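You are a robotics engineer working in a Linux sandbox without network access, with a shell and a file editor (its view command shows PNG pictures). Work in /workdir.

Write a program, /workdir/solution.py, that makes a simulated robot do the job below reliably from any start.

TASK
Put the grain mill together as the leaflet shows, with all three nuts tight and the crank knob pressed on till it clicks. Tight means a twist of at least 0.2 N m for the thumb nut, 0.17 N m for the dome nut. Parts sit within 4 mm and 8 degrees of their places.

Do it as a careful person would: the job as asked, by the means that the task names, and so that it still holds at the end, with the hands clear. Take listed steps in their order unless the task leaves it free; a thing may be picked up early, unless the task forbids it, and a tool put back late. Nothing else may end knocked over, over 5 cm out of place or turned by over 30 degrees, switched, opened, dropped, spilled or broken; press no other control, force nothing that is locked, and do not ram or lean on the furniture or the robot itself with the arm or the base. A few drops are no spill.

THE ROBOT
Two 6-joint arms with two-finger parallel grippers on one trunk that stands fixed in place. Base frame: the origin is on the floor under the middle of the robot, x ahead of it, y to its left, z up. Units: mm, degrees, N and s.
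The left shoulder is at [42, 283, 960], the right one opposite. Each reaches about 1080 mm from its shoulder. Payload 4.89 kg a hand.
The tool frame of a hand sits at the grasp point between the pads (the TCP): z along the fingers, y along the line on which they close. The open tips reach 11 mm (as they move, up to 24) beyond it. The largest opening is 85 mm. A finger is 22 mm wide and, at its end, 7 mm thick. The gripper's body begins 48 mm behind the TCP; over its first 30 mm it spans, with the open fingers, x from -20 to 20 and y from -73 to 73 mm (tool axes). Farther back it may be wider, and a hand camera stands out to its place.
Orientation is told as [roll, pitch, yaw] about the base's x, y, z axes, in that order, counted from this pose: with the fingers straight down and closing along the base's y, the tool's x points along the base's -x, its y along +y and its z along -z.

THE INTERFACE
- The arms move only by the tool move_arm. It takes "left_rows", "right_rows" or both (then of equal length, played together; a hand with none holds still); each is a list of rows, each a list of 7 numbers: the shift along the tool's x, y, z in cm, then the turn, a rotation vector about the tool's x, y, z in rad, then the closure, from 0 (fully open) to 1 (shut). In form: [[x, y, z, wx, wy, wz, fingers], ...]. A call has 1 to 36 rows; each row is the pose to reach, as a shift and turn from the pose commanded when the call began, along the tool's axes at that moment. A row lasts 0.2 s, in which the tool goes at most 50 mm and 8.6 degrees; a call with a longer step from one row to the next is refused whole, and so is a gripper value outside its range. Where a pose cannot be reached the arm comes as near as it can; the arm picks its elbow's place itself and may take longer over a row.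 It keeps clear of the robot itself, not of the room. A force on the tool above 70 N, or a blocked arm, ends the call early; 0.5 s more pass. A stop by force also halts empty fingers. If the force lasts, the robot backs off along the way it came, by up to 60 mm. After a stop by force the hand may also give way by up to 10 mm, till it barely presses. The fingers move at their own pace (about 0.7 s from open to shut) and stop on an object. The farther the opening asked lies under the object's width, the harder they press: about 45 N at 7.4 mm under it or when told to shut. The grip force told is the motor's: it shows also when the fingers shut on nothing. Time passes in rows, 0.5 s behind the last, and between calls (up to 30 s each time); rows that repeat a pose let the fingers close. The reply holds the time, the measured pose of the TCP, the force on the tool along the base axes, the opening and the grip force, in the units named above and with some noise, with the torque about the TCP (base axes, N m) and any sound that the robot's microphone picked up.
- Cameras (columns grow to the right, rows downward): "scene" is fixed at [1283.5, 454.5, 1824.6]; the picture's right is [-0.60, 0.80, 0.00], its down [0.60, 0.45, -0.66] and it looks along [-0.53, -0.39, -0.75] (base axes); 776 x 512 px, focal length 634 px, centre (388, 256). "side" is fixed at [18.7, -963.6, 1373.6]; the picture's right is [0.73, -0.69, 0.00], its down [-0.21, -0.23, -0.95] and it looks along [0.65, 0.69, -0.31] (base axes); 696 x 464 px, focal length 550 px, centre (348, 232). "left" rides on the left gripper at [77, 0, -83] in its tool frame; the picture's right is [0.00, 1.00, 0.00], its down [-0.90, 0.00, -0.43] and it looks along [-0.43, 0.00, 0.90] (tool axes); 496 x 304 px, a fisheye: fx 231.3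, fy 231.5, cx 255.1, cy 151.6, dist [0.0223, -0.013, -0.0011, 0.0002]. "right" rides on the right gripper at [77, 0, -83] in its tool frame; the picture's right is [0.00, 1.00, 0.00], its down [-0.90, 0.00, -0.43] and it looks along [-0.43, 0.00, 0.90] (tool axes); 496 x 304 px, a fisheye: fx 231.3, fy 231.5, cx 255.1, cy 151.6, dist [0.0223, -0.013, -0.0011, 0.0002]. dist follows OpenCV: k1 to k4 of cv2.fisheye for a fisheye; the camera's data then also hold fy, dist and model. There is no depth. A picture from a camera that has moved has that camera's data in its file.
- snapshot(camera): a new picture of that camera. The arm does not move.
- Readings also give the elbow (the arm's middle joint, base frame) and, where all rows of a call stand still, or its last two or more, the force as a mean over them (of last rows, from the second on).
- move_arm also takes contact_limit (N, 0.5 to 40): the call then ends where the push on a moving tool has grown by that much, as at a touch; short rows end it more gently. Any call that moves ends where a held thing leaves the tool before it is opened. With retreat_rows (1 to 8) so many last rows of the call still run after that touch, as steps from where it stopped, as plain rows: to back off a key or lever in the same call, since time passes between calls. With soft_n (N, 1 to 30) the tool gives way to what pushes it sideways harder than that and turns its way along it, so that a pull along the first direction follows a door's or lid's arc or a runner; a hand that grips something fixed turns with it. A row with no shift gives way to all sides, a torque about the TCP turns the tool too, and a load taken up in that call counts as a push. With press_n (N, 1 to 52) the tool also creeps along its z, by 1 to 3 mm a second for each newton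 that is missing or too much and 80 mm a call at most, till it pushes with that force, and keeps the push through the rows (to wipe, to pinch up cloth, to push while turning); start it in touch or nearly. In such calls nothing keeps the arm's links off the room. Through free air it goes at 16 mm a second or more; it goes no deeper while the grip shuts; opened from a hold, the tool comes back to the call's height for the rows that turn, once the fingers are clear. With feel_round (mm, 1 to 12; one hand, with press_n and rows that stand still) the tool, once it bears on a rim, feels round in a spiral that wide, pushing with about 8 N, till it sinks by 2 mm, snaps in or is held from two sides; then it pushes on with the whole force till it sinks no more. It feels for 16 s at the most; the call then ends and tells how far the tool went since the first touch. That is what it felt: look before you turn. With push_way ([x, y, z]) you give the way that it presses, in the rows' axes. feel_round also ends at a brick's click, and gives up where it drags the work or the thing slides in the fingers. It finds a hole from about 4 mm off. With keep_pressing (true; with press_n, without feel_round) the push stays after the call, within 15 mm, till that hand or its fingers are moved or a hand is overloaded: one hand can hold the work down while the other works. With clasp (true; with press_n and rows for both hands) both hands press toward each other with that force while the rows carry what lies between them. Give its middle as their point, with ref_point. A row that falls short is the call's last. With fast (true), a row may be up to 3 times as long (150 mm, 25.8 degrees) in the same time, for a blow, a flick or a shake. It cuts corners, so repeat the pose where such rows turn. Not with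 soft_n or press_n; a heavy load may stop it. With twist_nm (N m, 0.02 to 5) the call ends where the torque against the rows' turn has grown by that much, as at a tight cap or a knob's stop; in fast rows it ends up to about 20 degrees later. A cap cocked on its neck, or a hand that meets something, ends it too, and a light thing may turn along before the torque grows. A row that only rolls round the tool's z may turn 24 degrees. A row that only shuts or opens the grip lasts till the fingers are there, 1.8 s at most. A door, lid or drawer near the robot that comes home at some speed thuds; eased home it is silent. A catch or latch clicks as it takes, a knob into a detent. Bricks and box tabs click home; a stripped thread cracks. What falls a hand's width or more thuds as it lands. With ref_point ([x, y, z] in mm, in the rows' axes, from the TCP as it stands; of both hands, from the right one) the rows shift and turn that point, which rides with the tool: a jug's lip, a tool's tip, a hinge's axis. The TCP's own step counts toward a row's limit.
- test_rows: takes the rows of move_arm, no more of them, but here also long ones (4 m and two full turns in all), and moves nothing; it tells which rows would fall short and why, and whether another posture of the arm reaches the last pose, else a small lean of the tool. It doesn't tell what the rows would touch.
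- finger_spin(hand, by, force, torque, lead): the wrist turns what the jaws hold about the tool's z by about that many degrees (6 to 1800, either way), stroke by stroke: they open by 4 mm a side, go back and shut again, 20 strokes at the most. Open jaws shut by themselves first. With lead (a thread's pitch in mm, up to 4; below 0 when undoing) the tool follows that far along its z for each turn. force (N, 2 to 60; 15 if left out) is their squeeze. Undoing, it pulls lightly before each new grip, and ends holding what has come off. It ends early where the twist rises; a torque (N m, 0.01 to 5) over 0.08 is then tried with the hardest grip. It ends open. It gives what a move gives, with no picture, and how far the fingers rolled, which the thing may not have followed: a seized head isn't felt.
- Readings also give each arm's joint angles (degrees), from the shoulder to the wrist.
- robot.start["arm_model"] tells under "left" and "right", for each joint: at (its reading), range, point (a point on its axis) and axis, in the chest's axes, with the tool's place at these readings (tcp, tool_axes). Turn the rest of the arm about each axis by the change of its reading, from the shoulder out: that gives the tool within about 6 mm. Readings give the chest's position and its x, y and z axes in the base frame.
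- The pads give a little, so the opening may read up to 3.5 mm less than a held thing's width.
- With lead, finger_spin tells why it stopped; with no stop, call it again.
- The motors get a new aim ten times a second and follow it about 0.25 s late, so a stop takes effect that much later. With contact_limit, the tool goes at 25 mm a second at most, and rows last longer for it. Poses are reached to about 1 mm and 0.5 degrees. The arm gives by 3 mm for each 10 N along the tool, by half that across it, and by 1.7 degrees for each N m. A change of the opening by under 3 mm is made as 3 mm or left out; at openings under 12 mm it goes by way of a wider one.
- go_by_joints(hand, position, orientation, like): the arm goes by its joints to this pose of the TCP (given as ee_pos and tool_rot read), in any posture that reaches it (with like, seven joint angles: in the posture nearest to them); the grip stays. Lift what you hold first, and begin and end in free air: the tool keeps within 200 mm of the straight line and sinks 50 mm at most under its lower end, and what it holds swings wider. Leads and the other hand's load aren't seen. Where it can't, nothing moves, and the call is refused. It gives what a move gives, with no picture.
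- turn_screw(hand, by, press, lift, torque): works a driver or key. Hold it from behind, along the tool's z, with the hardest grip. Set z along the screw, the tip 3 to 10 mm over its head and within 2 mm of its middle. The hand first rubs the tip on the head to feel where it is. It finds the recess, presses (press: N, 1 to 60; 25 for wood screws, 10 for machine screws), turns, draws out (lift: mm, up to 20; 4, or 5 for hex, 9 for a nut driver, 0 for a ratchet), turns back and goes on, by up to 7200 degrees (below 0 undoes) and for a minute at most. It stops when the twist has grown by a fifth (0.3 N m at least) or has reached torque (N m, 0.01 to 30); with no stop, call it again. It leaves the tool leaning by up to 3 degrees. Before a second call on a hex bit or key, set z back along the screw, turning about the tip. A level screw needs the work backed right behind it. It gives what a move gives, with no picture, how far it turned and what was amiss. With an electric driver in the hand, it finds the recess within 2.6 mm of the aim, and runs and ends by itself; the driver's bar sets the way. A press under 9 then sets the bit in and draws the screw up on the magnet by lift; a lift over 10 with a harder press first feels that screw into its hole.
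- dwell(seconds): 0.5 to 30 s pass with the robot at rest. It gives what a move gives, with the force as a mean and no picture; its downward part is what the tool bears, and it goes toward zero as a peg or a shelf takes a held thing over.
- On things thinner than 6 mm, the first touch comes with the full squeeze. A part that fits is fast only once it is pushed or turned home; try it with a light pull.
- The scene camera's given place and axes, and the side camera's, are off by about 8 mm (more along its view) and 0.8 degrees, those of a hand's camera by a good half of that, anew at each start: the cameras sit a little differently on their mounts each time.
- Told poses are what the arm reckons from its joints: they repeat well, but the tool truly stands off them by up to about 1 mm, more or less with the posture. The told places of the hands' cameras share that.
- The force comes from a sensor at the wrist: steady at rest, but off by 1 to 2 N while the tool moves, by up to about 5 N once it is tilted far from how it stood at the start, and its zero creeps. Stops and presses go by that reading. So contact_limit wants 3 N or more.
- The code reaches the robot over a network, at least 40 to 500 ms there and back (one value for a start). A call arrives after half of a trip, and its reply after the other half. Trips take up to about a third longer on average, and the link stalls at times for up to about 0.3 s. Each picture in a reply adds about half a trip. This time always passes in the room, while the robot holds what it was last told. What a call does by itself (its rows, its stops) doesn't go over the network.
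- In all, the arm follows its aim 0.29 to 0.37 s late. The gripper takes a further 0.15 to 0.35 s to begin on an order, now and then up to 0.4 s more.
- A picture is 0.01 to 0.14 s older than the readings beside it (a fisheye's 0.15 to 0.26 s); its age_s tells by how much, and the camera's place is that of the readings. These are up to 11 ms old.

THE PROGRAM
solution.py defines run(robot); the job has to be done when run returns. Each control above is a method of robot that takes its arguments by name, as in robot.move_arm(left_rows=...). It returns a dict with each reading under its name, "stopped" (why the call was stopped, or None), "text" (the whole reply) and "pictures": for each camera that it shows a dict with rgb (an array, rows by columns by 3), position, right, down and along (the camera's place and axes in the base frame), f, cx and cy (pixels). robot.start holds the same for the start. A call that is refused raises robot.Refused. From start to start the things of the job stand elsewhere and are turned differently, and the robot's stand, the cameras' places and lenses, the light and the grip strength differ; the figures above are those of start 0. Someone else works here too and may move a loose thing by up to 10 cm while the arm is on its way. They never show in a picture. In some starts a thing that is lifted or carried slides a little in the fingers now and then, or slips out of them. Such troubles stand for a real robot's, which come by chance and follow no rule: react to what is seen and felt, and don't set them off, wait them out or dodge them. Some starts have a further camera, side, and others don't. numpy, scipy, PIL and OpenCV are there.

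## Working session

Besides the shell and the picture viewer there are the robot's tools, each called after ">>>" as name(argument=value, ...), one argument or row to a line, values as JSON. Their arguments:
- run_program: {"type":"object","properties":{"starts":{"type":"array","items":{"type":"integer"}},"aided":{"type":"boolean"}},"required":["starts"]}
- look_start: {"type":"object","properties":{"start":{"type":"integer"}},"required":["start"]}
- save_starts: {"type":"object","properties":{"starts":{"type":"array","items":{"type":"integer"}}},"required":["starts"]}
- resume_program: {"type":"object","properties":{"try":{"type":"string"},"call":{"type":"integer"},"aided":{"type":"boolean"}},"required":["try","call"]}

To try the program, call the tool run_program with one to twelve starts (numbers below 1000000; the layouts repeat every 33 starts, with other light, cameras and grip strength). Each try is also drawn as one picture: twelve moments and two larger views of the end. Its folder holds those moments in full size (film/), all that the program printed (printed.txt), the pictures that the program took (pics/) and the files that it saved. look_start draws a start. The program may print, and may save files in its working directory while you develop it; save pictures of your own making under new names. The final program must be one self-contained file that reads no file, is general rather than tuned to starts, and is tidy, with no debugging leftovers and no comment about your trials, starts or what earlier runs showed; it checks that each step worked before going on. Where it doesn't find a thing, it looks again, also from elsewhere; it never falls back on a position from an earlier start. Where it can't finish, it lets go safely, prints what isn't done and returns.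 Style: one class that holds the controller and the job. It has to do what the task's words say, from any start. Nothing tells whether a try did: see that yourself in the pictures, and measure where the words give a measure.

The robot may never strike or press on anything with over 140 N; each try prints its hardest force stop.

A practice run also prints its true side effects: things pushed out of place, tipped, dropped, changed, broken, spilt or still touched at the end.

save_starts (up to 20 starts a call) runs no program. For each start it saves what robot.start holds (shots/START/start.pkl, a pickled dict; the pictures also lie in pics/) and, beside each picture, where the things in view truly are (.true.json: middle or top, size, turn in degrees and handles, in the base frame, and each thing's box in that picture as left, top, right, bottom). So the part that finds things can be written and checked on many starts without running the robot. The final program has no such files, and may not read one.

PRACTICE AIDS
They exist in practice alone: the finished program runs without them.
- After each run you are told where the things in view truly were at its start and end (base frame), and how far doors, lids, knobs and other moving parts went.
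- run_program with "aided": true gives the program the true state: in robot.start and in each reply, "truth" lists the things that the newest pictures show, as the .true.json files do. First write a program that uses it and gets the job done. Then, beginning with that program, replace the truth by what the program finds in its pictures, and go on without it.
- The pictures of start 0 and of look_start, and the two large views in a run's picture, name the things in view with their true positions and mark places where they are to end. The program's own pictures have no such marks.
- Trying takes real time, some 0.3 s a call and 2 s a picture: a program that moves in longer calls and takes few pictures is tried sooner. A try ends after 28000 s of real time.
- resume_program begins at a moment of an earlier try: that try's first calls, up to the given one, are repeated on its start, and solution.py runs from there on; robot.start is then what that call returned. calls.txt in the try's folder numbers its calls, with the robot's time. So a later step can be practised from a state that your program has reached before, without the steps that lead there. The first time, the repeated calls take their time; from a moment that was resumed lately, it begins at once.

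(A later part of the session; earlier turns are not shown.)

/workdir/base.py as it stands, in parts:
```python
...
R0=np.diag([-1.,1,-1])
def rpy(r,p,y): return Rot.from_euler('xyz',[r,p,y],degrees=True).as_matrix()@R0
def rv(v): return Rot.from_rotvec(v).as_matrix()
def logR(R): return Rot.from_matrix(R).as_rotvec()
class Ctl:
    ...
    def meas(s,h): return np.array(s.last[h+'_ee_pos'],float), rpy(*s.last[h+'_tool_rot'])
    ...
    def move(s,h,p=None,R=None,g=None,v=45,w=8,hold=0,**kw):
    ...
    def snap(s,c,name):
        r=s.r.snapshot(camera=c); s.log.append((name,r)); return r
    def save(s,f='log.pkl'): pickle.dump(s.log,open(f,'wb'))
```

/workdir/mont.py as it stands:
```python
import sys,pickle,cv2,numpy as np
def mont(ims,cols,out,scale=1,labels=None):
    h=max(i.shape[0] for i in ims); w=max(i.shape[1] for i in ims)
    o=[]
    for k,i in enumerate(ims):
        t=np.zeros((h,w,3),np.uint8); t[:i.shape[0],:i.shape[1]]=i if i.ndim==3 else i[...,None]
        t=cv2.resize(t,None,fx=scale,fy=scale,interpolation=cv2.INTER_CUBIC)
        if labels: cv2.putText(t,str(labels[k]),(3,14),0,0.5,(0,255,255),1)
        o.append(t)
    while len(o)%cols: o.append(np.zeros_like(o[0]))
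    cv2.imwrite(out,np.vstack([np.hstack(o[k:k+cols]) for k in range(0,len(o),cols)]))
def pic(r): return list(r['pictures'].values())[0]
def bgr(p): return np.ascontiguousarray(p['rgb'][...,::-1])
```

View /tmp/a.png

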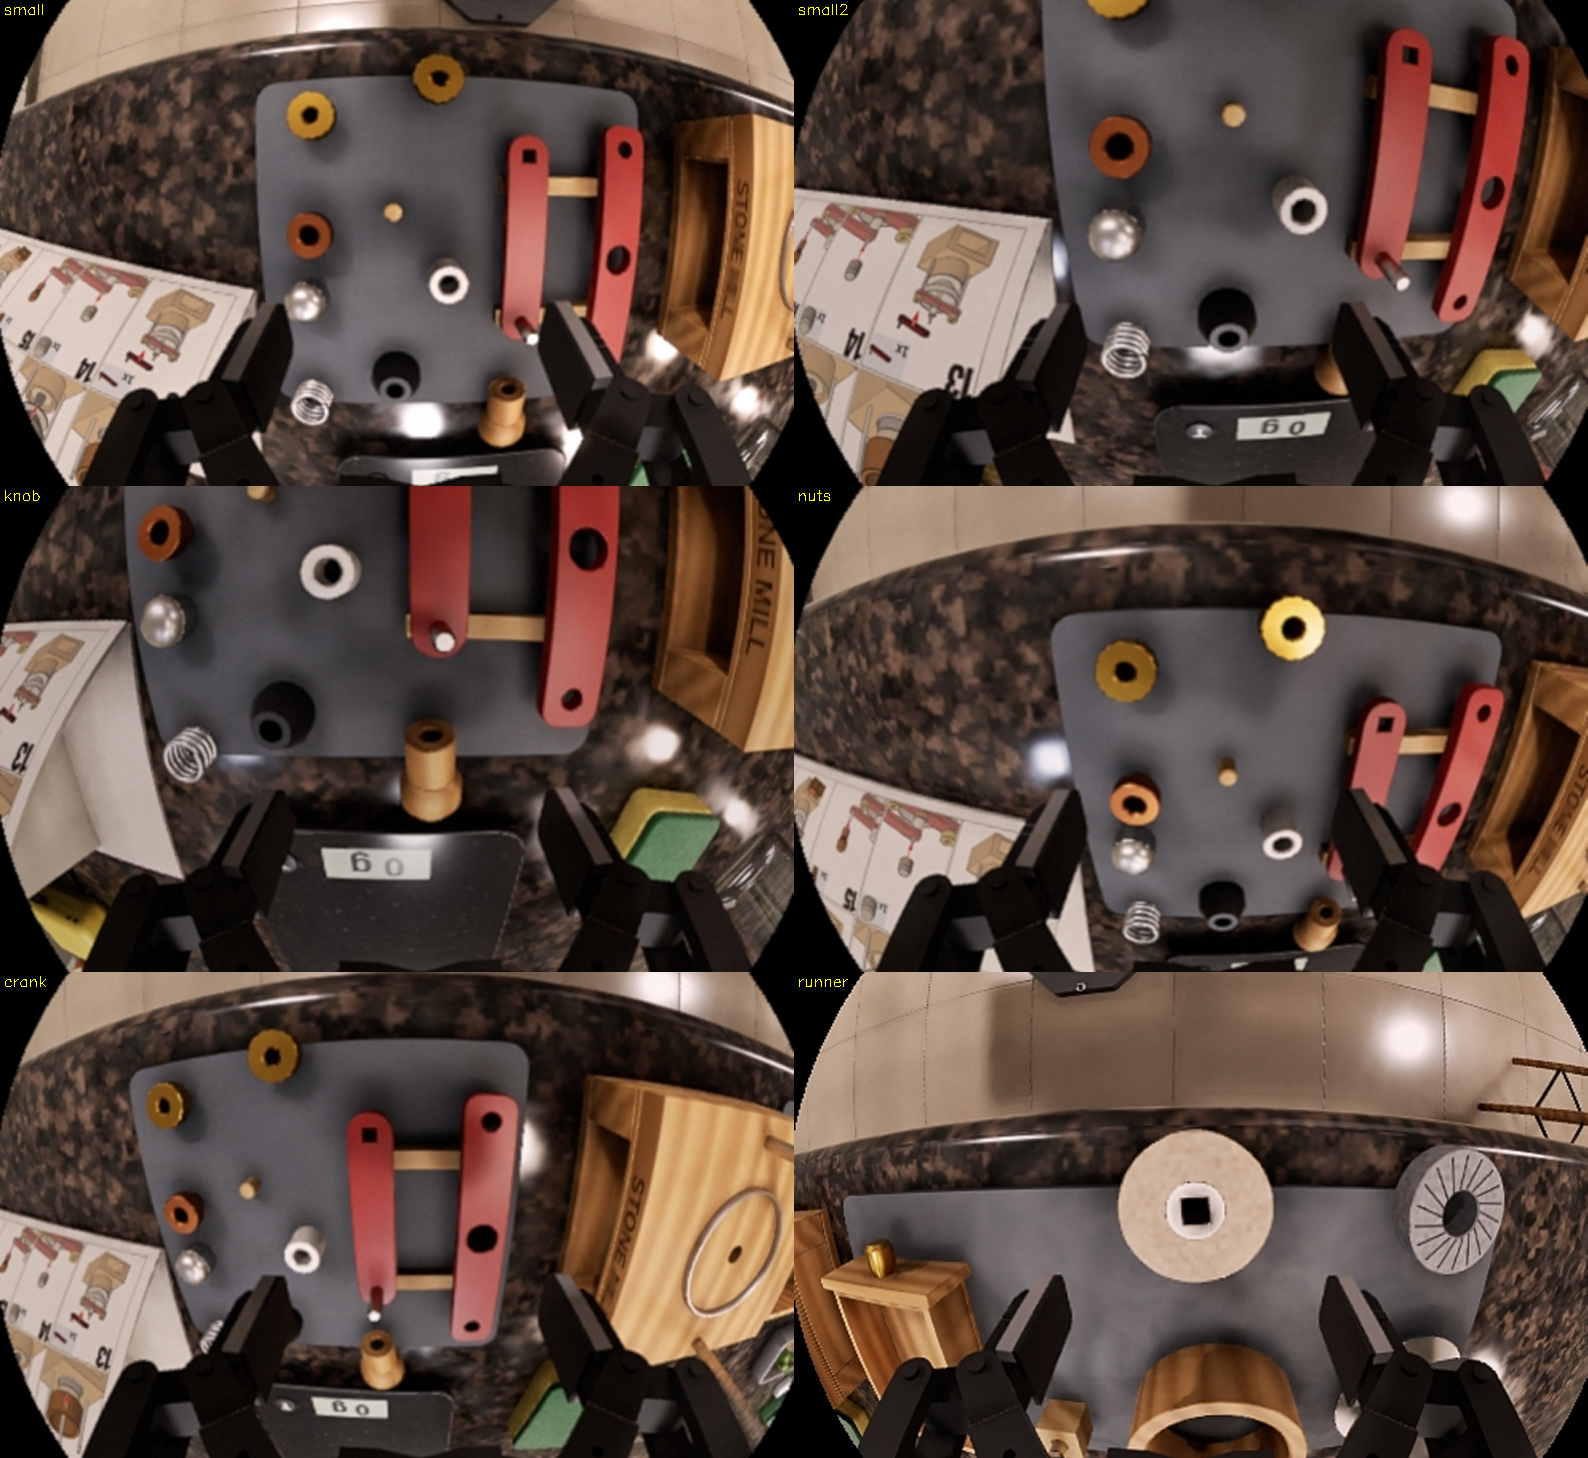

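View /tmp/b.png

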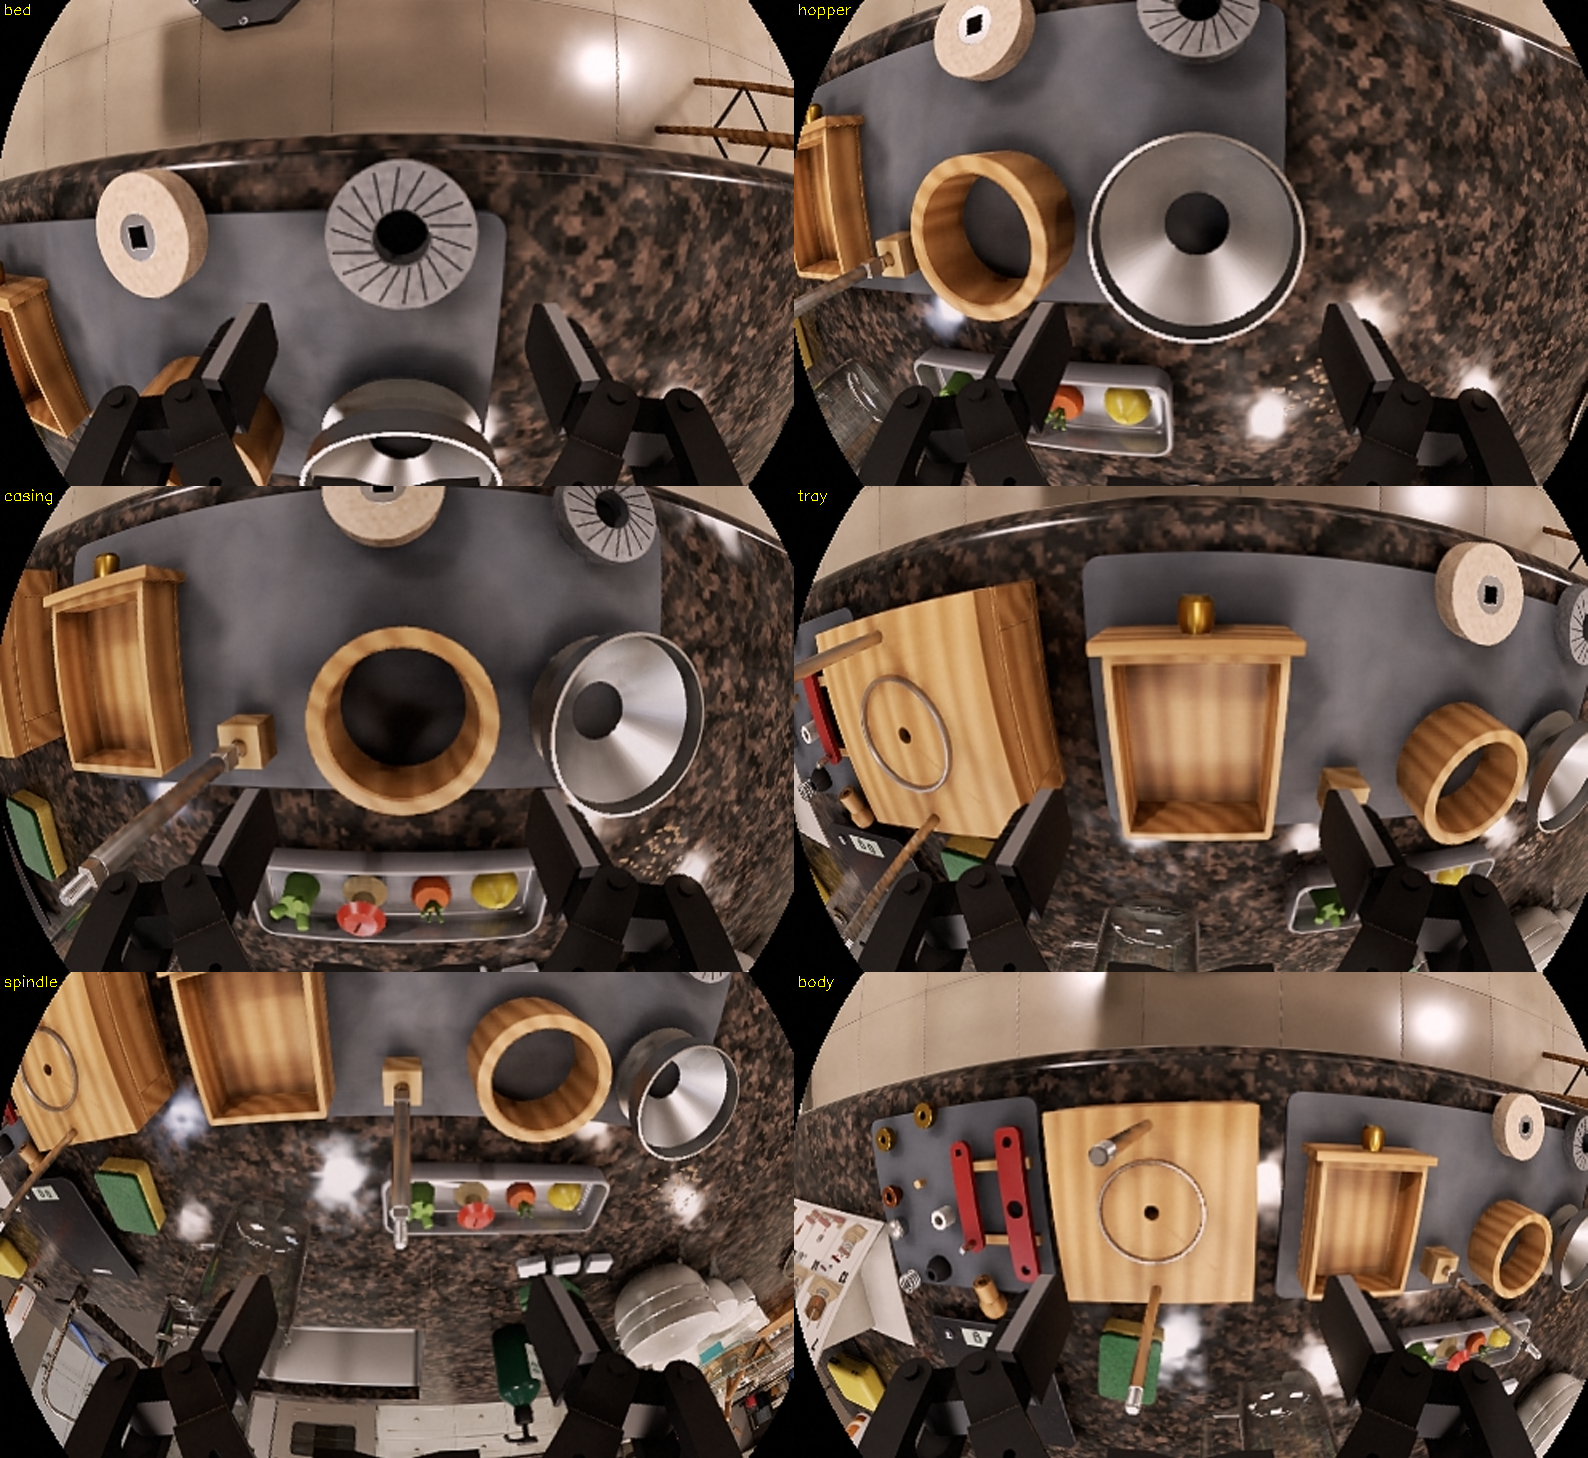

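```bash
cd /workdir; cat > cam.py <<'E'
import numpy as np, cv2
class Cam:
    def __init__(s,p,pos=None,R=None):
        s.rgb=p.get('rgb'); s.pos=np.array(p['position'],float) if pos is None else pos
        if R is None:
            R=np.array([p['right'],p['down'],p['along']],float).T
            u,_,vt=np.linalg.svd(R); R=u@vt
        s.R=R; s.f=np.array([p['f'],p.get('fy',p['f'])]); s.c=np.array([p['cx'],p['cy']])
        s.k=np.array(p['dist']) if p.get('model')=='fisheye' else None
    def proj(s,P):
        q=(np.asarray(P,float)-s.pos)@s.R
        if s.k is None: return q[...,:2]/q[...,2:]*s.f+s.c
        r=np.hypot(q[...,0],q[...,1]); t=np.arctan2(r,q[...,2]); t2=t*t; k=s.k
        td=t*(1+t2*(k[0]+t2*(k[1]+t2*(k[2]+t2*k[3]))))
        return q[...,:2]*(td/np.maximum(r,1e-9))[...,None]*s.f+s.c
    def rayc(s,uv):
        m=(np.asarray(uv,float)-s.c)/s.f
        if s.k is None:
            d=np.concatenate([m,np.ones(m.shape[:-1]+(1,))],-1); return d/np.linalg.norm(d,axis=-1,keepdims=True)
        td=np.linalg.norm(m,axis=-1); t=td.copy(); k=s.k
        for _ in range(8):
            t2=t*t; t=td/(1+t2*(k[0]+t2*(k[1]+t2*(k[2]+t2*k[3]))))
        return np.concatenate([m*(np.sin(t)/np.maximum(td,1e-9))[...,None],np.cos(t)[...,None]],-1)
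    def ray(s,uv): return s.rayc(uv)@s.R.T
    def hit(s,uv,z):
        d=s.ray(uv); return s.pos+d*((z-s.pos[2])/d[...,2])[...,None]
    def view(s,tgt,half,n=400,up=(0,0,1)):
        "pinhole view centred on tgt, +-half mm at the target's distance"
        tgt=np.array(tgt,float); a=tgt-s.pos; a/=np.linalg.norm(a)
        r=np.cross(a,up); r/=np.linalg.norm(r); d=np.cross(a,r)
        g=np.linspace(-half,half,n); P=tgt+g[None,:,None]*r+g[:,None,None]*d
        uv=s.proj(P).astype(np.float32)
        return cv2.remap(s.rgb,uv[...,0],uv[...,1],cv2.INTER_CUBIC)
def tri(cams,uvs):
    A=np.zeros((3,3)); b=np.zeros(3)
    for c,u in zip(cams,uvs):
        d=c.ray(u); M=np.eye(3)-np.outer(d,d); A+=M; b+=M@c.pos
    return np.linalg.solve(A,b)
E
python3 -c "
from cam import *; import pickle
s=pickle.load(open('shots/0/start.pkl','rb'))['pictures']
a=Cam(s['scene']); b=Cam(s['side'])
print(a.hit((210,217),915), b.hit((654,420),915), b.hit((425,302),915))
print(tri([a,b],[(102,165),(490,157)]))
for z in (1100,1130,1160,1190): print(b.hit((490,157),z) if 0 else '', a.hit((102,165),z))
"
```

```text
[ 768.16960409 -376.025735    915.        ] [ 728.691722   -796.22755685  915.        ] [ 790.98927765 -361.91096523  915.        ]
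[ 939.06799622 -375.51845257 1174.56920069]
 [ 896.59149011 -453.84517204 1100.        ]
 [ 912.6103354  -416.23772633 1130.        ]
 [ 928.62918069 -378.63028062 1160.        ]
 [ 944.64802598 -341.02283491 1190.        ]
```

```bash
cd /workdir; cat >> base.py <<'E'
CAMP=np.array([77,0,-83.]); CAMR=np.array([[0,1,0],[-.9029,0,-.4299],[-.4299,0,.9029]]).T
def lookpose(tgt,d,dist,up):
    d=np.array(d,float); d/=np.linalg.norm(d); r=np.cross(d,up); r/=np.linalg.norm(r); dn=np.cross(d,r)
    R=np.array([r,dn,d]).T@CAMR.T
    u,_,vt=np.linalg.svd(R); R=u@vt
    return np.array(tgt)-d*dist-R@CAMP,R
def torpy(R): return [float(a) for a in Rot.from_matrix(R@R0.T).as_euler('xyz',degrees=True)]
E
cat > exp2.py <<'E'
def run(robot):
    c=Ctl(robot)
    T={}
    for t in robot.start['truth']: T.setdefault(t['name'],t)
    n=np.array([0.84,-0.08,-0.54]); u=np.array([0.54,-0.05,0.84]); w=np.array([-0.095,-0.995,0])
    ctr=np.array([835,-585,1045])
    c.move('right',[560,-450,1200])
    for a,b in ((-110,50),(100,50),(100,-60),(-110,-60)):
        p,R=lookpose(ctr+a*w+b*u,n,165,-u)
        c.move('right',p,R,hold=1); c.snap('right','leaf')
    c.move('right',[560,-400,1200],rpy(0,0,0))
    H=np.array([620,-150,1230.])
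    p,R=lookpose(H+[0,0,-15],[0,-1,0],165,[0,0,1])
    print(p,torpy(R))
    p,R=lookpose(H+[0,0,-15],[0,-1,0.0],165,[-1,0,0])
    print(p,torpy(R))
    c.move('left',p,R,hold=1)
    for name,dz in (('thumb nut',3),('bronze bushing',3),('dome nut',0),('feed cone',0),('nylon collar',0),('mill spring',0),('mill crank',-10),('mill bridge',0)):
        t=T[name]; q=np.array(t['centre'])+[0,0,dz]
        yaw=90 if name not in('mill crank','mill bridge') else 0
        if name in ('bronze bushing','dome nut'): yaw=0
        top=t['foot_top_z'][1]
        q[2]=max(q[2]+15,947)
        c.move('right',[q[0],q[1],1180],rpy(0,0,yaw),g=0.45)
        c.move('right',q+[0,0,40]);c.move('right',q,v=10)
        c.move('right',g=1,hold=3)
        c.move('right',[q[0],q[1],1180])
        c.snap('right',name)
        c.move('right',H,rpy(0,0,90),hold=1)
        c.snap('left',name)
        c.move('right',H,rpy(0,0,0)@rv([0,0,0]),hold=1)
        c.move('right',H,rpy(35,0,0)@rv([0,0,np.pi/2*0.99]).T,hold=1)
        c.snap('left',name)
        c.move('right',[q[0],q[1],1180],rpy(0,0,yaw))
        c.move('right',q+[0,0,40]);c.move('right',q+[0,0,.5],v=10)
        c.move('right',g=0.45,hold=3)
        c.move('right',[q[0],q[1],1180])
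    c.save()
E
cat base.py exp2.py > solution.py
```

```text
(no output)
```

>>> run_program(
  starts=[0],
  aided=true,
)

```text
start 0: the program ran to its end; ended at 282 s after 139 calls; force stops 0; side effects: none; picture: runs/005_start0/film.png
truly, at the start (base frame, mm): mill body middle [737.0, -29.0, 1013.0], turned 1.0 degrees; bed stone middle [659.0, 486.0, 933.0], turned 51.0 degrees; mill spring middle [843.0, -343.0, 933.0], turned 118.0 degrees; runner stone middle [657.0, 344.0, 934.0], turned -176.0 degrees; mill spindle middle [810.0, 255.0, 1011.0], turned -90.0 degrees; feed cone middle [825.0, -290.0, 934.0], turned -90.0 degrees; stone casing middle [792.0, 355.0, 948.0], turned -90.0 degrees; grain hopper middle [792.0, 485.0, 951.0], turned -90.0 degrees; mill bridge middle [750.0, -163.0, 938.0], turned 0.0 degrees; bronze bushing middle [736.0, -334.0, 932.0], turned 94.0 degrees; nylon collar middle [762.0, -261.0, 933.0], turned 162.0 degrees; mill crank middle [740.0, -220.0, 948.0], turned 0.0 degrees; flour tray middle [751.0, 150.0, 946.0], turned -90.0 degrees; thumb nut middle [655.0, -266.0, 930.0], turned 89.0 degrees; thumb nut middle [673.0, -333.0, 930.0], turned 11.0 degrees; dome nut middle [775.0, -340.0, 933.0], turned -90.0 degrees
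truly, at the end (base frame, mm): mill body middle [737.0, -29.0, 1013.0], turned 1.0 degrees; bed stone middle [659.0, 486.0, 933.0], turned 51.0 degrees; mill spring middle [843.0, -344.0, 933.0], turned 118.0 degrees; runner stone middle [657.0, 344.0, 934.0], turned -176.0 degrees; mill spindle middle [810.0, 255.0, 1011.0], turned -90.0 degrees; feed cone middle [825.0, -290.0, 934.0], turned -90.0 degrees; stone casing middle [792.0, 355.0, 948.0], turned -90.0 degrees; grain hopper middle [792.0, 485.0, 951.0], turned -90.0 degrees; mill bridge middle [750.0, -163.0, 938.0], turned 1.0 degrees; bronze bushing middle [736.0, -334.0, 932.0], turned 95.0 degrees; nylon collar middle [762.0, -261.0, 933.0], turned 163.0 degrees; mill crank middle [740.0, -220.0, 948.0], turned 0.0 degrees; flour tray middle [751.0, 150.0, 946.0], turned -90.0 degrees; thumb nut middle [709.0, -272.0, 930.0], turned 73.0 degrees; thumb nut middle [673.0, -333.0, 930.0], turned 11.0 degrees; dome nut middle [775.0, -340.0, 933.0], turned -90.0 degrees
0.6 cmd [ 740. -220. 1180.] err [ 0.1  0.7 -0.7] [ 0.1 -0.1 -0.1] F [-0.7, 0.4, -0.7] M [-0.09, -0.11, 0.0] op 22.0 45.2 None []
right t 242.5 cmd [ 740. -220.  993.] err [-0.5  0.4 -0.1] [ 0.1 -0.1 -0.1] F [-0.3, 0.7, -0.6] M [-0.09, -0.04, 0.0] op 22.0 44.6 None []
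right t 244.3 cmd [ 740.  -220.   953.5] err [ 0.   0.6 -0.2] [ 0.1 -0.1 -0.1] F [-0.3, 0.3, -1.0] M [-0.05, -0.04, 0.02] op 22.0 44.4 None []
right t 246.6 cmd [ 740.  -220.   953.5] err [ 0.   0.6 -0.2] [ 0.1 -0.1 -0.1] F [-0.2, 0.4, -0.2] M [-0.06, -0.03, 0.02] op 46.3 0.0 None []
right t 248.9 cmd [ 740. -220. 1180.] err [-0.6  0.1 -0.6] [ 0.1 -0.2 -0.1] F [-0.3, 1.5, -0.9] M [-0.19, -0.04, -0.03] op 46.3 0.1 None []
right t 250.2 cmd [ 750. -163. 1180.] err [-0.1  0.5 -0.7] [-0.  -0.1 -0.1] F [-0.4, 0.5, -0.7] M [-0.08, -0.07, 0.01] op 46.3 0.0 None []
right t 252.1 cmd [ 750. -163.  993.] err [ 0.3  0.9 -0.1] [ 0.1 -0.1 -0.1] F [-0.5, 0.5, 0.0] M [-0.07, -0.07, 0.0] op 46.3 0.0 None []
right t 253.8 cmd [ 750. -163.  953.] err [-0.1  0.4 -0.4] [ 0.1 -0.1 -0.1] F [-0.1, 0.5, 0.2] M [-0.08, -0.01, 0.0] op 46.3 0.1 None []
right t 256.2 cmd [ 750. -163.  953.] err [-0.1  0.4 -0.5] [ 0.1 -0.1 -0.1] F [0.0, 0.8, 0.2] M [-0.13, -0.04, 0.01] op 26.0 44.4 None []
right t 258.3 cmd [ 750. -163. 1180.] err [-0.5  0.  -0.6] [ 0.1 -0.1 -0.1] F [-0.4, 0.6, -1.3] M [-0.07, -0.05, -0.03] op 26.0 45.0 None []
right t 262.2 cmd [ 620. -150. 1230.] err [ 0.2  0.4 -0.7] [ 0.   0.  -0.1] F [-0.3, 0.8, -1.3] M [-0.12, -0.03, -0.02] op 26.0 44.3 None []
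right t 266.2 cmd [ 620. -150. 1230.] err [-0.1  0.2 -0.6] [0.1 0.1 0.1] F [-0.6, 0.3, -1.2] M [-0.03, -0.09, -0.01] op 26.0 44.8 None []
right t 269.7 cmd [ 620. -150. 1230.] err [ 0.3  0.4 -0.2] [ 0.1 -0.  -0.1] F [-1.8, -0.7, 0.4] M [-0.05, -0.19, -0.14] op 26.0 45.2 None []
right t 273.4 cmd [ 750. -163. 1180.] err [-0.1  0.  -0.6] [-0.1 -0.   0.2] F [-0.7, 0.6, -1.6] M [-0.11, -0.09, 0.0] op 26.0 45.0 None []
right t 275.3 cmd [ 750. -163.  993.] err [0.1 0.6 0.2] [-0.1 -0.   0.2] F [-0.1, -0.2, -1.1] M [0.02, -0.02, 0.02] op 26.0 44.9 None []
right t 277.0 cmd [ 750.  -163.   953.5] err [-0.1  0.4  0.5] [-0.1 -0.1  0.2] F [-0.2, 0.1, 1.3] M [0.0, -0.1, 0.01] op 26.0 44.8 None []
right t 279.3 cmd [ 750.  -163.   953.5] err [ 0.2  0.3 -0.6] [-0.1 -0.1  0.2] F [-0.1, 0.0, -0.1] M [-0.01, -0.01, 0.02] op 47.2 0.0 None []
right t 281.5 cmd [ 750. -163. 1180.] err [ 0.2  0.2 -1. ] [-0.1 -0.2  0.2] F [0.1, 0.7, -1.0] M [-0.09, 0.02, -0.01] op 47.2 0.0 None []
```

```bash
cd /workdir; ls -la --time-style=full-iso runs/005_start0 | head; grep -E "op [0-9.]+ 4[0-9]" runs/005_start0/printed.txt | awk '{for(i=1;i<=NF;i++) if($i=="op") print $(i+1)}' | uniq | tr '\n' ' '; sed -n 1,12p runs/005_start0/printed.txt | cut -c1-200
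python3 -c "
from mont import *; from cam import *
L=pickle.load(open('runs/005_start0/log.pkl','rb'))
mont([bgr(pic(r))[::-1,::-1] for n,r in [L[i] for i in (0,1,3,2)]],2,'/tmp/a.png',1.7)
o=[];lab=[]
for n,r in L[4:]:
    c=Cam(pic(r)); H=np.array(r['right_ee_pos'])
    o.append(c.view(H+[0,0,-12],45,250,up=-c.R[:,1])[...,::-1]); lab.append(n+' %.1f'%r['right_opening'])
mont(o,6,'/tmp/b.png',1,lab)
"
```

```text
total 14424
drwxr-xr-x 4 agent agent     4096 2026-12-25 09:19:15.109562172 +0000 .
drwxr-xr-x 4 agent agent     4096 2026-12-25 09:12:53.237546065 +0000 ..
-rw-r--r-- 1 agent agent     2753 1970-01-01 00:00:00.000000000 +0000 calls.txt
drwxr-xr-x 2 agent agent     4096 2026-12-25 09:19:15.093562171 +0000 film
-rw-r--r-- 1 agent agent  1980156 1970-01-01 00:00:00.000000000 +0000 film.png
-rw-r--r-- 1 agent agent 12745102 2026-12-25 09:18:50.013561113 +0000 log.pkl
drwxr-xr-x 2 agent agent     4096 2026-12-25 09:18:31.452097141 +0000 pics
-rw-r--r-- 1 agent agent    15416 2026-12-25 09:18:50.005561113 +0000 printed.txt
-rw-r--r-- 1 agent agent     3982 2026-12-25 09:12:53.242005345 +0000 solution.py
23.7 23.9 30.0 19.6 23.9 22.0 26.0 right t 2.2 cmd [ 560. -450. 1200.] err [ 0.1  0.1 -0.2] [0.2 0.  0. ] F [-0.6, 0.0, -0.9] M [-0.01, -0.08, -0.02] op 85.3 0.0 None []
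right t 4.8 cmd [ 842.9 -475.2 1146.2] err [ 0.4  0.8 -0.1] [0.1 0.  0.1] F [-0.3, 0.3, 1.3] M [-0.01, 0.09, -0.02] op 85.3 0.2 None []
right t 7.3 cmd [ 822.9 -684.1 1146.2] err [-0.   0.3 -0.6] [ 0.1  0.  -0. ] F [0.3, 0.4, 0.7] M [-0.01, 0.13, -0.04] op 85.3 0.1 None []
right t 9.4 cmd [ 763.5 -678.6 1053.8] err [ 0.1  0.2 -0.4] [ 0.1 -0.1  0.1] F [0.2, 0.4, 0.9] M [-0.01, 0.11, -0.02] op 85.3 0.1 None []
right t 11.8 cmd [ 783.5 -469.7 1053.8] err [-0.1  0.6 -0.3] [-0.  0.  0.] F [0.2, -0.3, 1.0] M [0.06, 0.1, 0.01] op 85.3 0.0 None []
right t 14.6 cmd [ 560. -400. 1200.] err [ 0.   0.2 -0.4] [-0.  -0.1 -0.2] F [-1.4, -0.2, -0.3] M [0.05, -0.18, -0.01] op 85.3 0.1 None []
[ 620.          -93.04070848 1181.15911776] [180.0, 64.5393645524181, -90.0]
[ 653.84088224  -93.04070848 1215.        ] [-90.0, 0.0, -25.46063544758189]
left t 18.2 cmd [ 653.8  -93.  1215. ] err [-0.1  4.2  0.2] [ 1.3 -0.2  0.6] F [-2.2, -0.3, -2.0] M [-0.17, 0.19, 0.24] op 85.3 0.1 None []
right t 21.5 cmd [ 655. -266. 1180.] err [-0.1  0.6 -0.3] [-0.  -0.2  0. ] F [0.0, 0.0, -0.1] M [0.01, -0.01, -0.01] op 47.2 0.1 None []
right t 23.4 cmd [ 655. -266.  988.] err [0.2 0.4 0.3] [0. 0. 0.] F [-0.1, -0.3, 0.2] M [0.06, -0.03, 0.01] op 47.2 0.0 None []
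right t 25.2 cmd [ 655. -266.  948.] err [ 0.3  0.6 -0.1] [-0.  -0.1  0. ] F [-1.4, -0.1, 0.2] M [0.03, -0.2, 0.01] op 47.2 0.0 None []Traceback (most recent call last):
  File "<string>", line 7, in <module>
    c=Cam(pic(r)); H=np.array(r['right_ee_pos'])
                              ~^^^^^^^^^^^^^^^^
KeyError: 'right_ee_pos'
```

View /tmp/a.png

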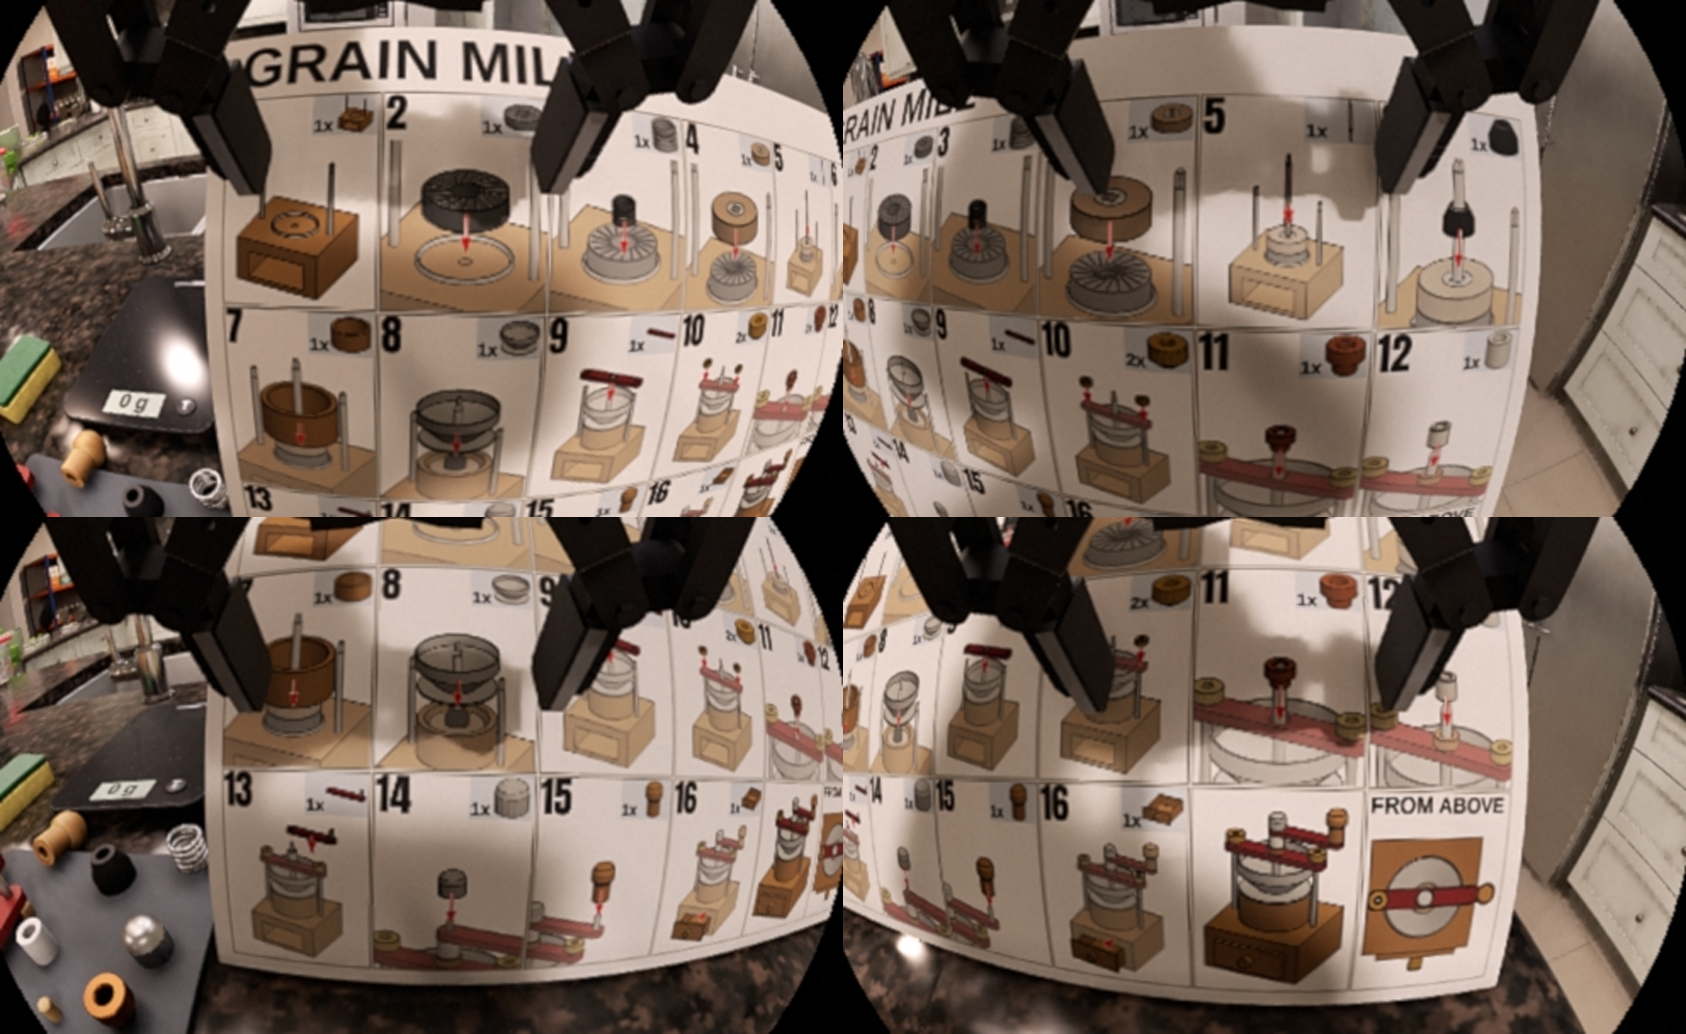

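View /tmp/b.png

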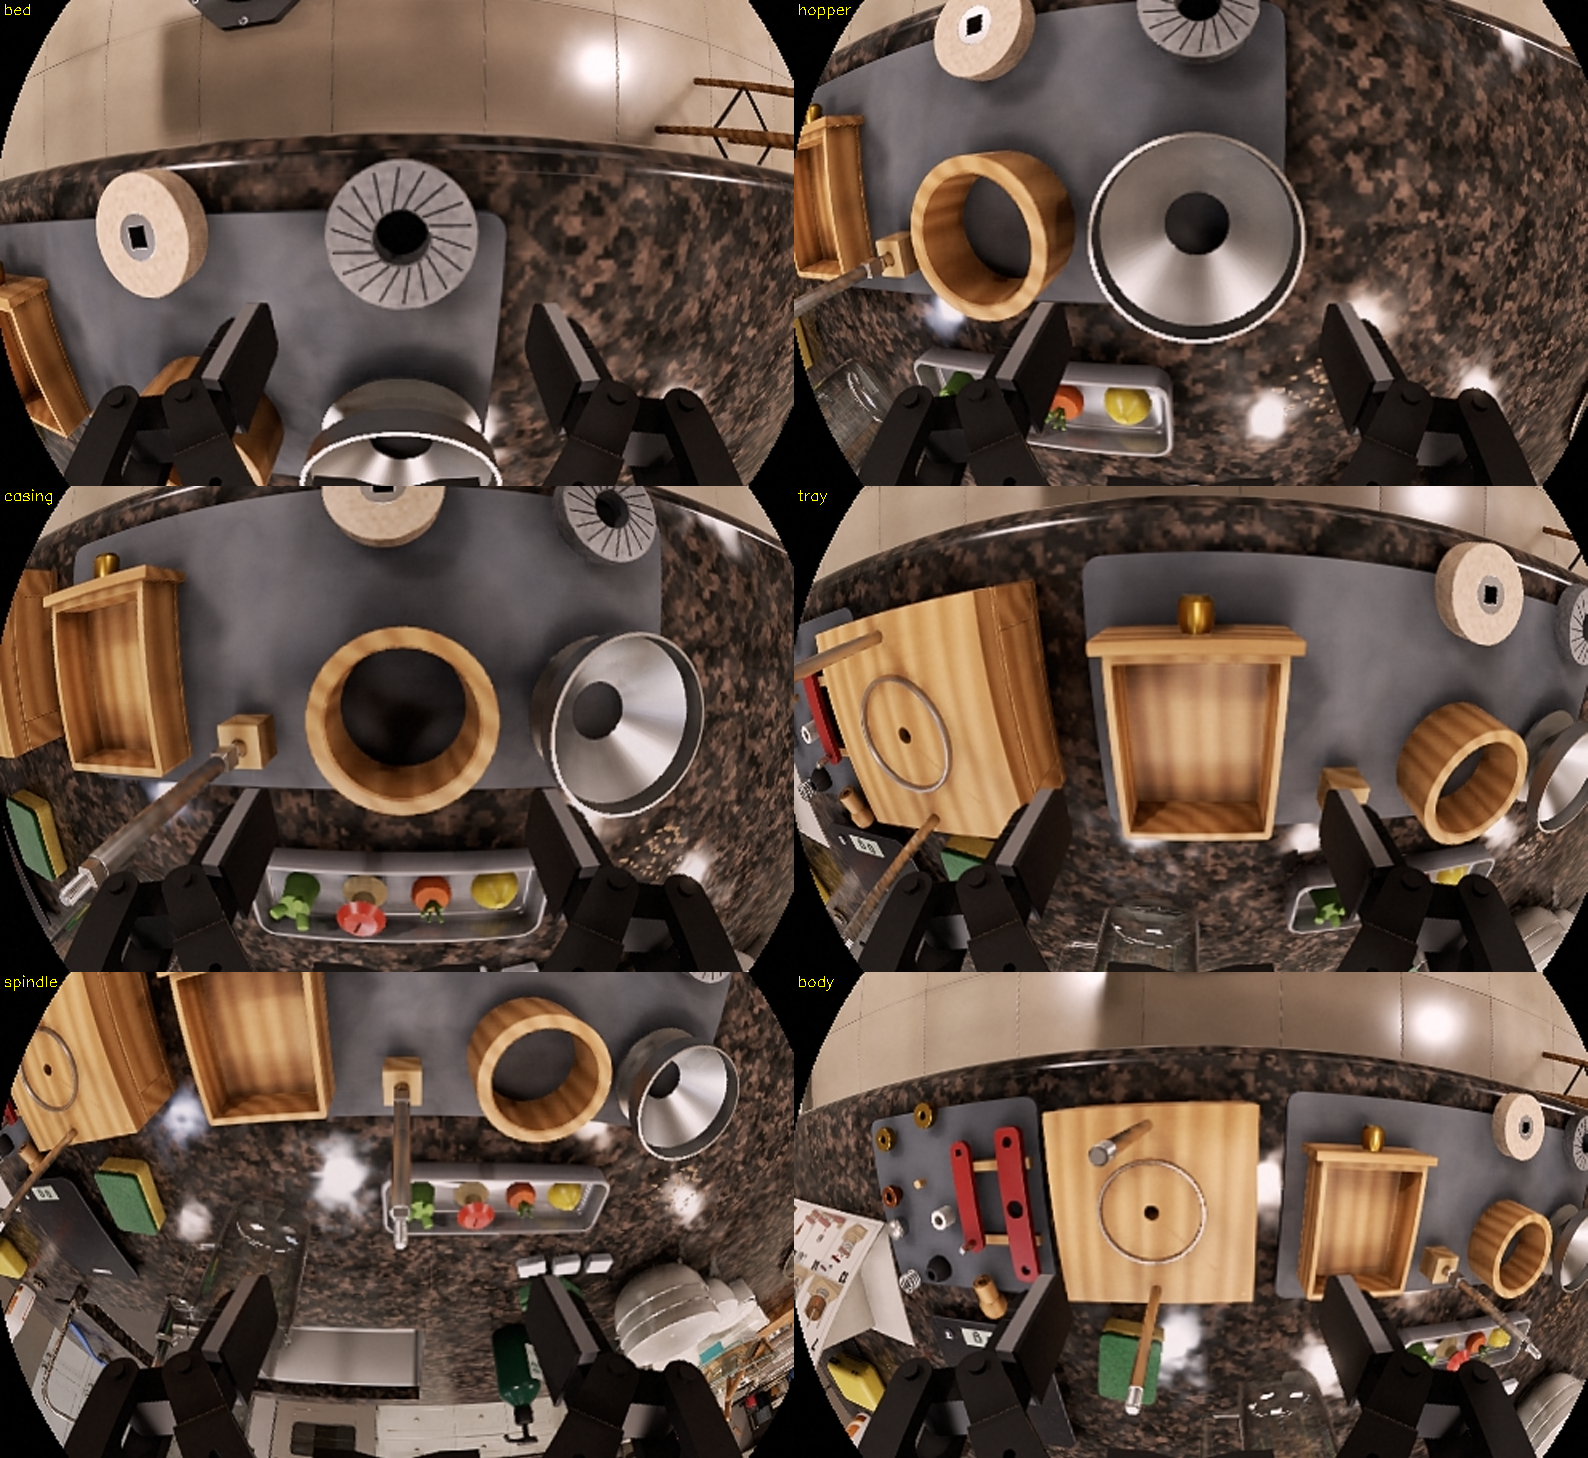

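```bash
cd /workdir; rm /tmp/b.png; python3 -c "
from mont import *; from cam import *
from base import *
L=pickle.load(open('runs/005_start0/log.pkl','rb'))
o=[];lab=[]
for k,(n,r) in enumerate(L[4:]):
    c=Cam(pic(r)); H=np.array([620,-150,1230.])
    if k%3==0:
        R=c.R@CAMR.T; H=c.pos-R@CAMP+R@[0,0,12]
    elif k%3==1: H=H+[0,0,-12]
    else: H=H+rpy(35,0,0)@[0,0,12]
    o.append(c.view(H,32 if k<18 else 80,250,up=-c.R[:,1] if k%3==0 else (0,0,1))[...,::-1]); lab.append(n)
mont(o,6,'/tmp/b.png',1,lab)
"
```

```text
(no output)
```

View /tmp/b.png

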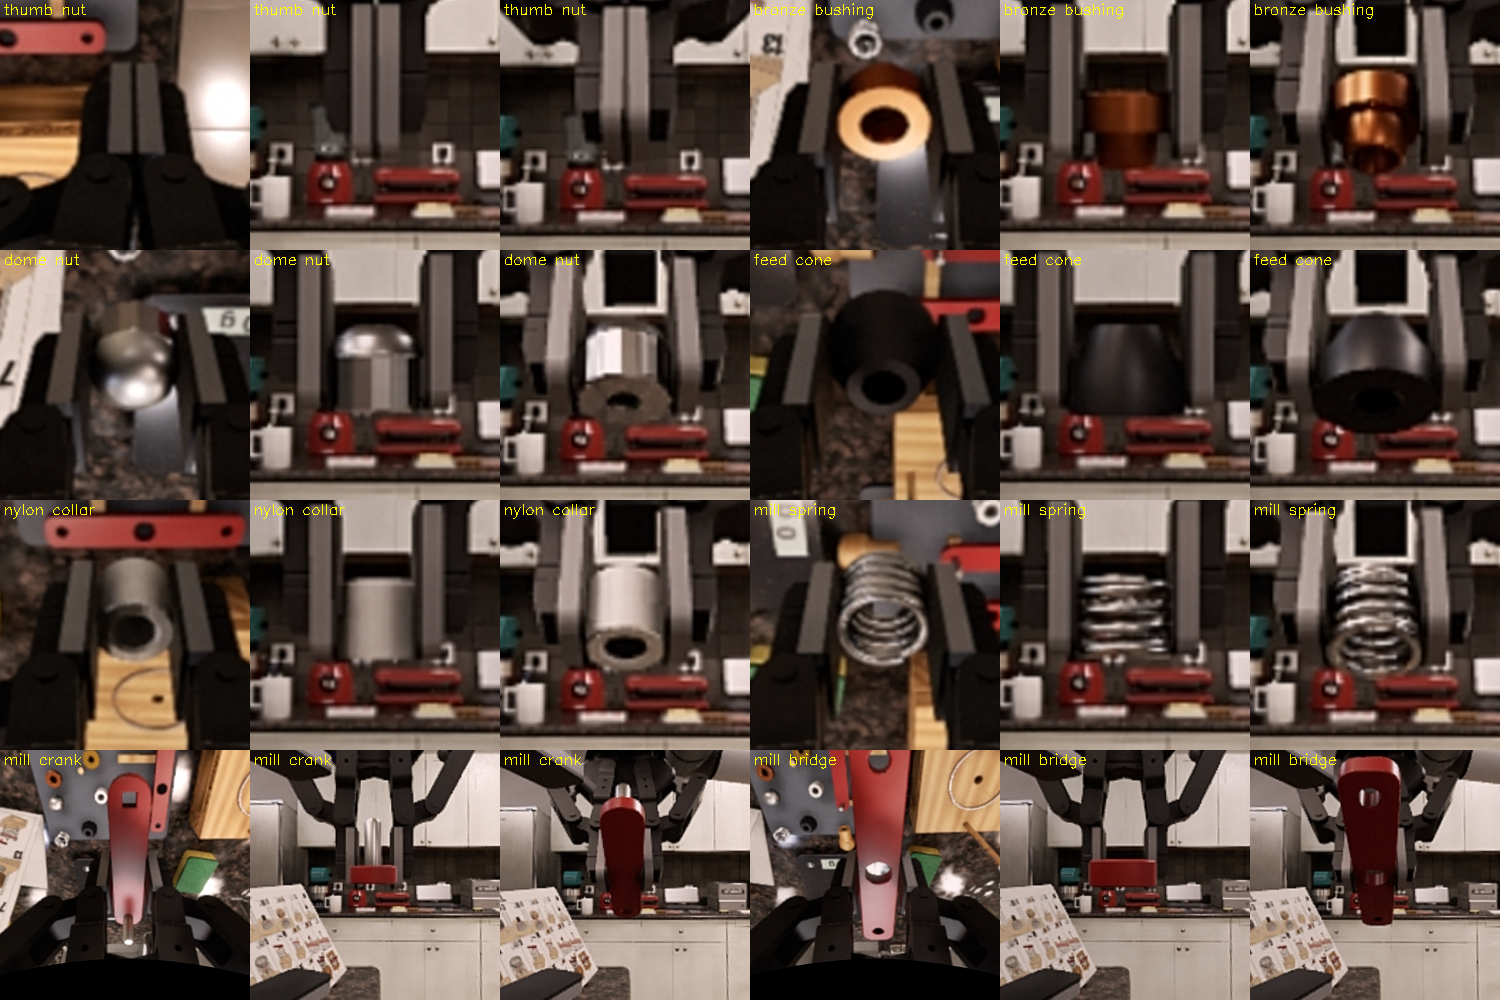

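```bash
cd /workdir; cat >> base.py <<'E'
def both(c,L,Rr,hold=0,v=48,w=8.4):
    out={}
    n=max(len(c.rows(h,*t,c.g[h],v,w)) for h,t in(('left',L),('right',Rr)))
    for h,(p,R) in(('left',L),('right',Rr)):
        p0,Ra=c.cmd[h]; d=Ra.T@(np.array(p,float)-p0); wv=logR(Ra.T@R)
        rows=[[float(a) for a in list(d*k/n/10)+list(wv*k/n)+[c.g[h]]] for k in range(1,n+1)]
        out[h+'_rows']=rows+[rows[-1]]*hold; c.cmd[h]=(np.array(p,float),R)
    c.last=c.r.move_arm(**out)
    e=[np.linalg.norm(c.meas(h)[0]-c.cmd[h][0]) for h in('left','right')]
    if max(e)>2 or c.last['stopped']:
        print('short',e,c.last['stopped'],c.last['text'][-200:]); c.cmd={h:c.meas(h) for h in('left','right')}
E
cat > exp3.py <<'E'
def run(robot):
    c=Ctl(robot); T={}
    def note(r):
        for t in r.get('truth',[]): T[t['name']]=t
    def snap(h,n):
        r=c.snap(h,n); r['ee']=c.meas(h); r['joints']=c.last[h+'_joint angles']; note(r)
    note(robot.start)
    for L,Rr in ((((620,180,1150),(0,0,0)),((620,-330,1150),(0,0,0))),
                 (((740,200,1150),(0,28,0)),((740,-300,1150),(0,28,0))),
                 (((700,480,1150),(0,20,-55)),((690,-140,1150),(0,20,55))),
                 (((620,520,1150),(0,0,0)),((620,-40,1150),(0,0,0)))):
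        both(c,(L[0],rpy(*L[1])),(Rr[0],rpy(*Rr[1])))
        snap('left','survey'); snap('right','survey')
    b=np.array(T['mill bridge']['centre']); s=np.array(T['mill spindle']['centre'])
    both(c,([s[0]-120,s[1]+110,1150],rpy(0,0,0)),([b[0]-100,b[1]-70,1150],rpy(0,0,0)))
    for (a1,b1),(a2,b2) in (((-110,100),(-100,-60)),((-110,230),(-100,-170)),((20,250),(10,-170)),((20,110),(10,-60)),((70,180),(90,-110))):
        both(c,([s[0]+a1,s[1]+b1,1030],rpy(0,5,0)),([b[0]+a2,b[1]+b2,1010],rpy(0,5,0)))
        snap('left','close'); snap('right','close')
    c.save()
E
cat base.py exp3.py > solution.py
```

```text
(no output)
```

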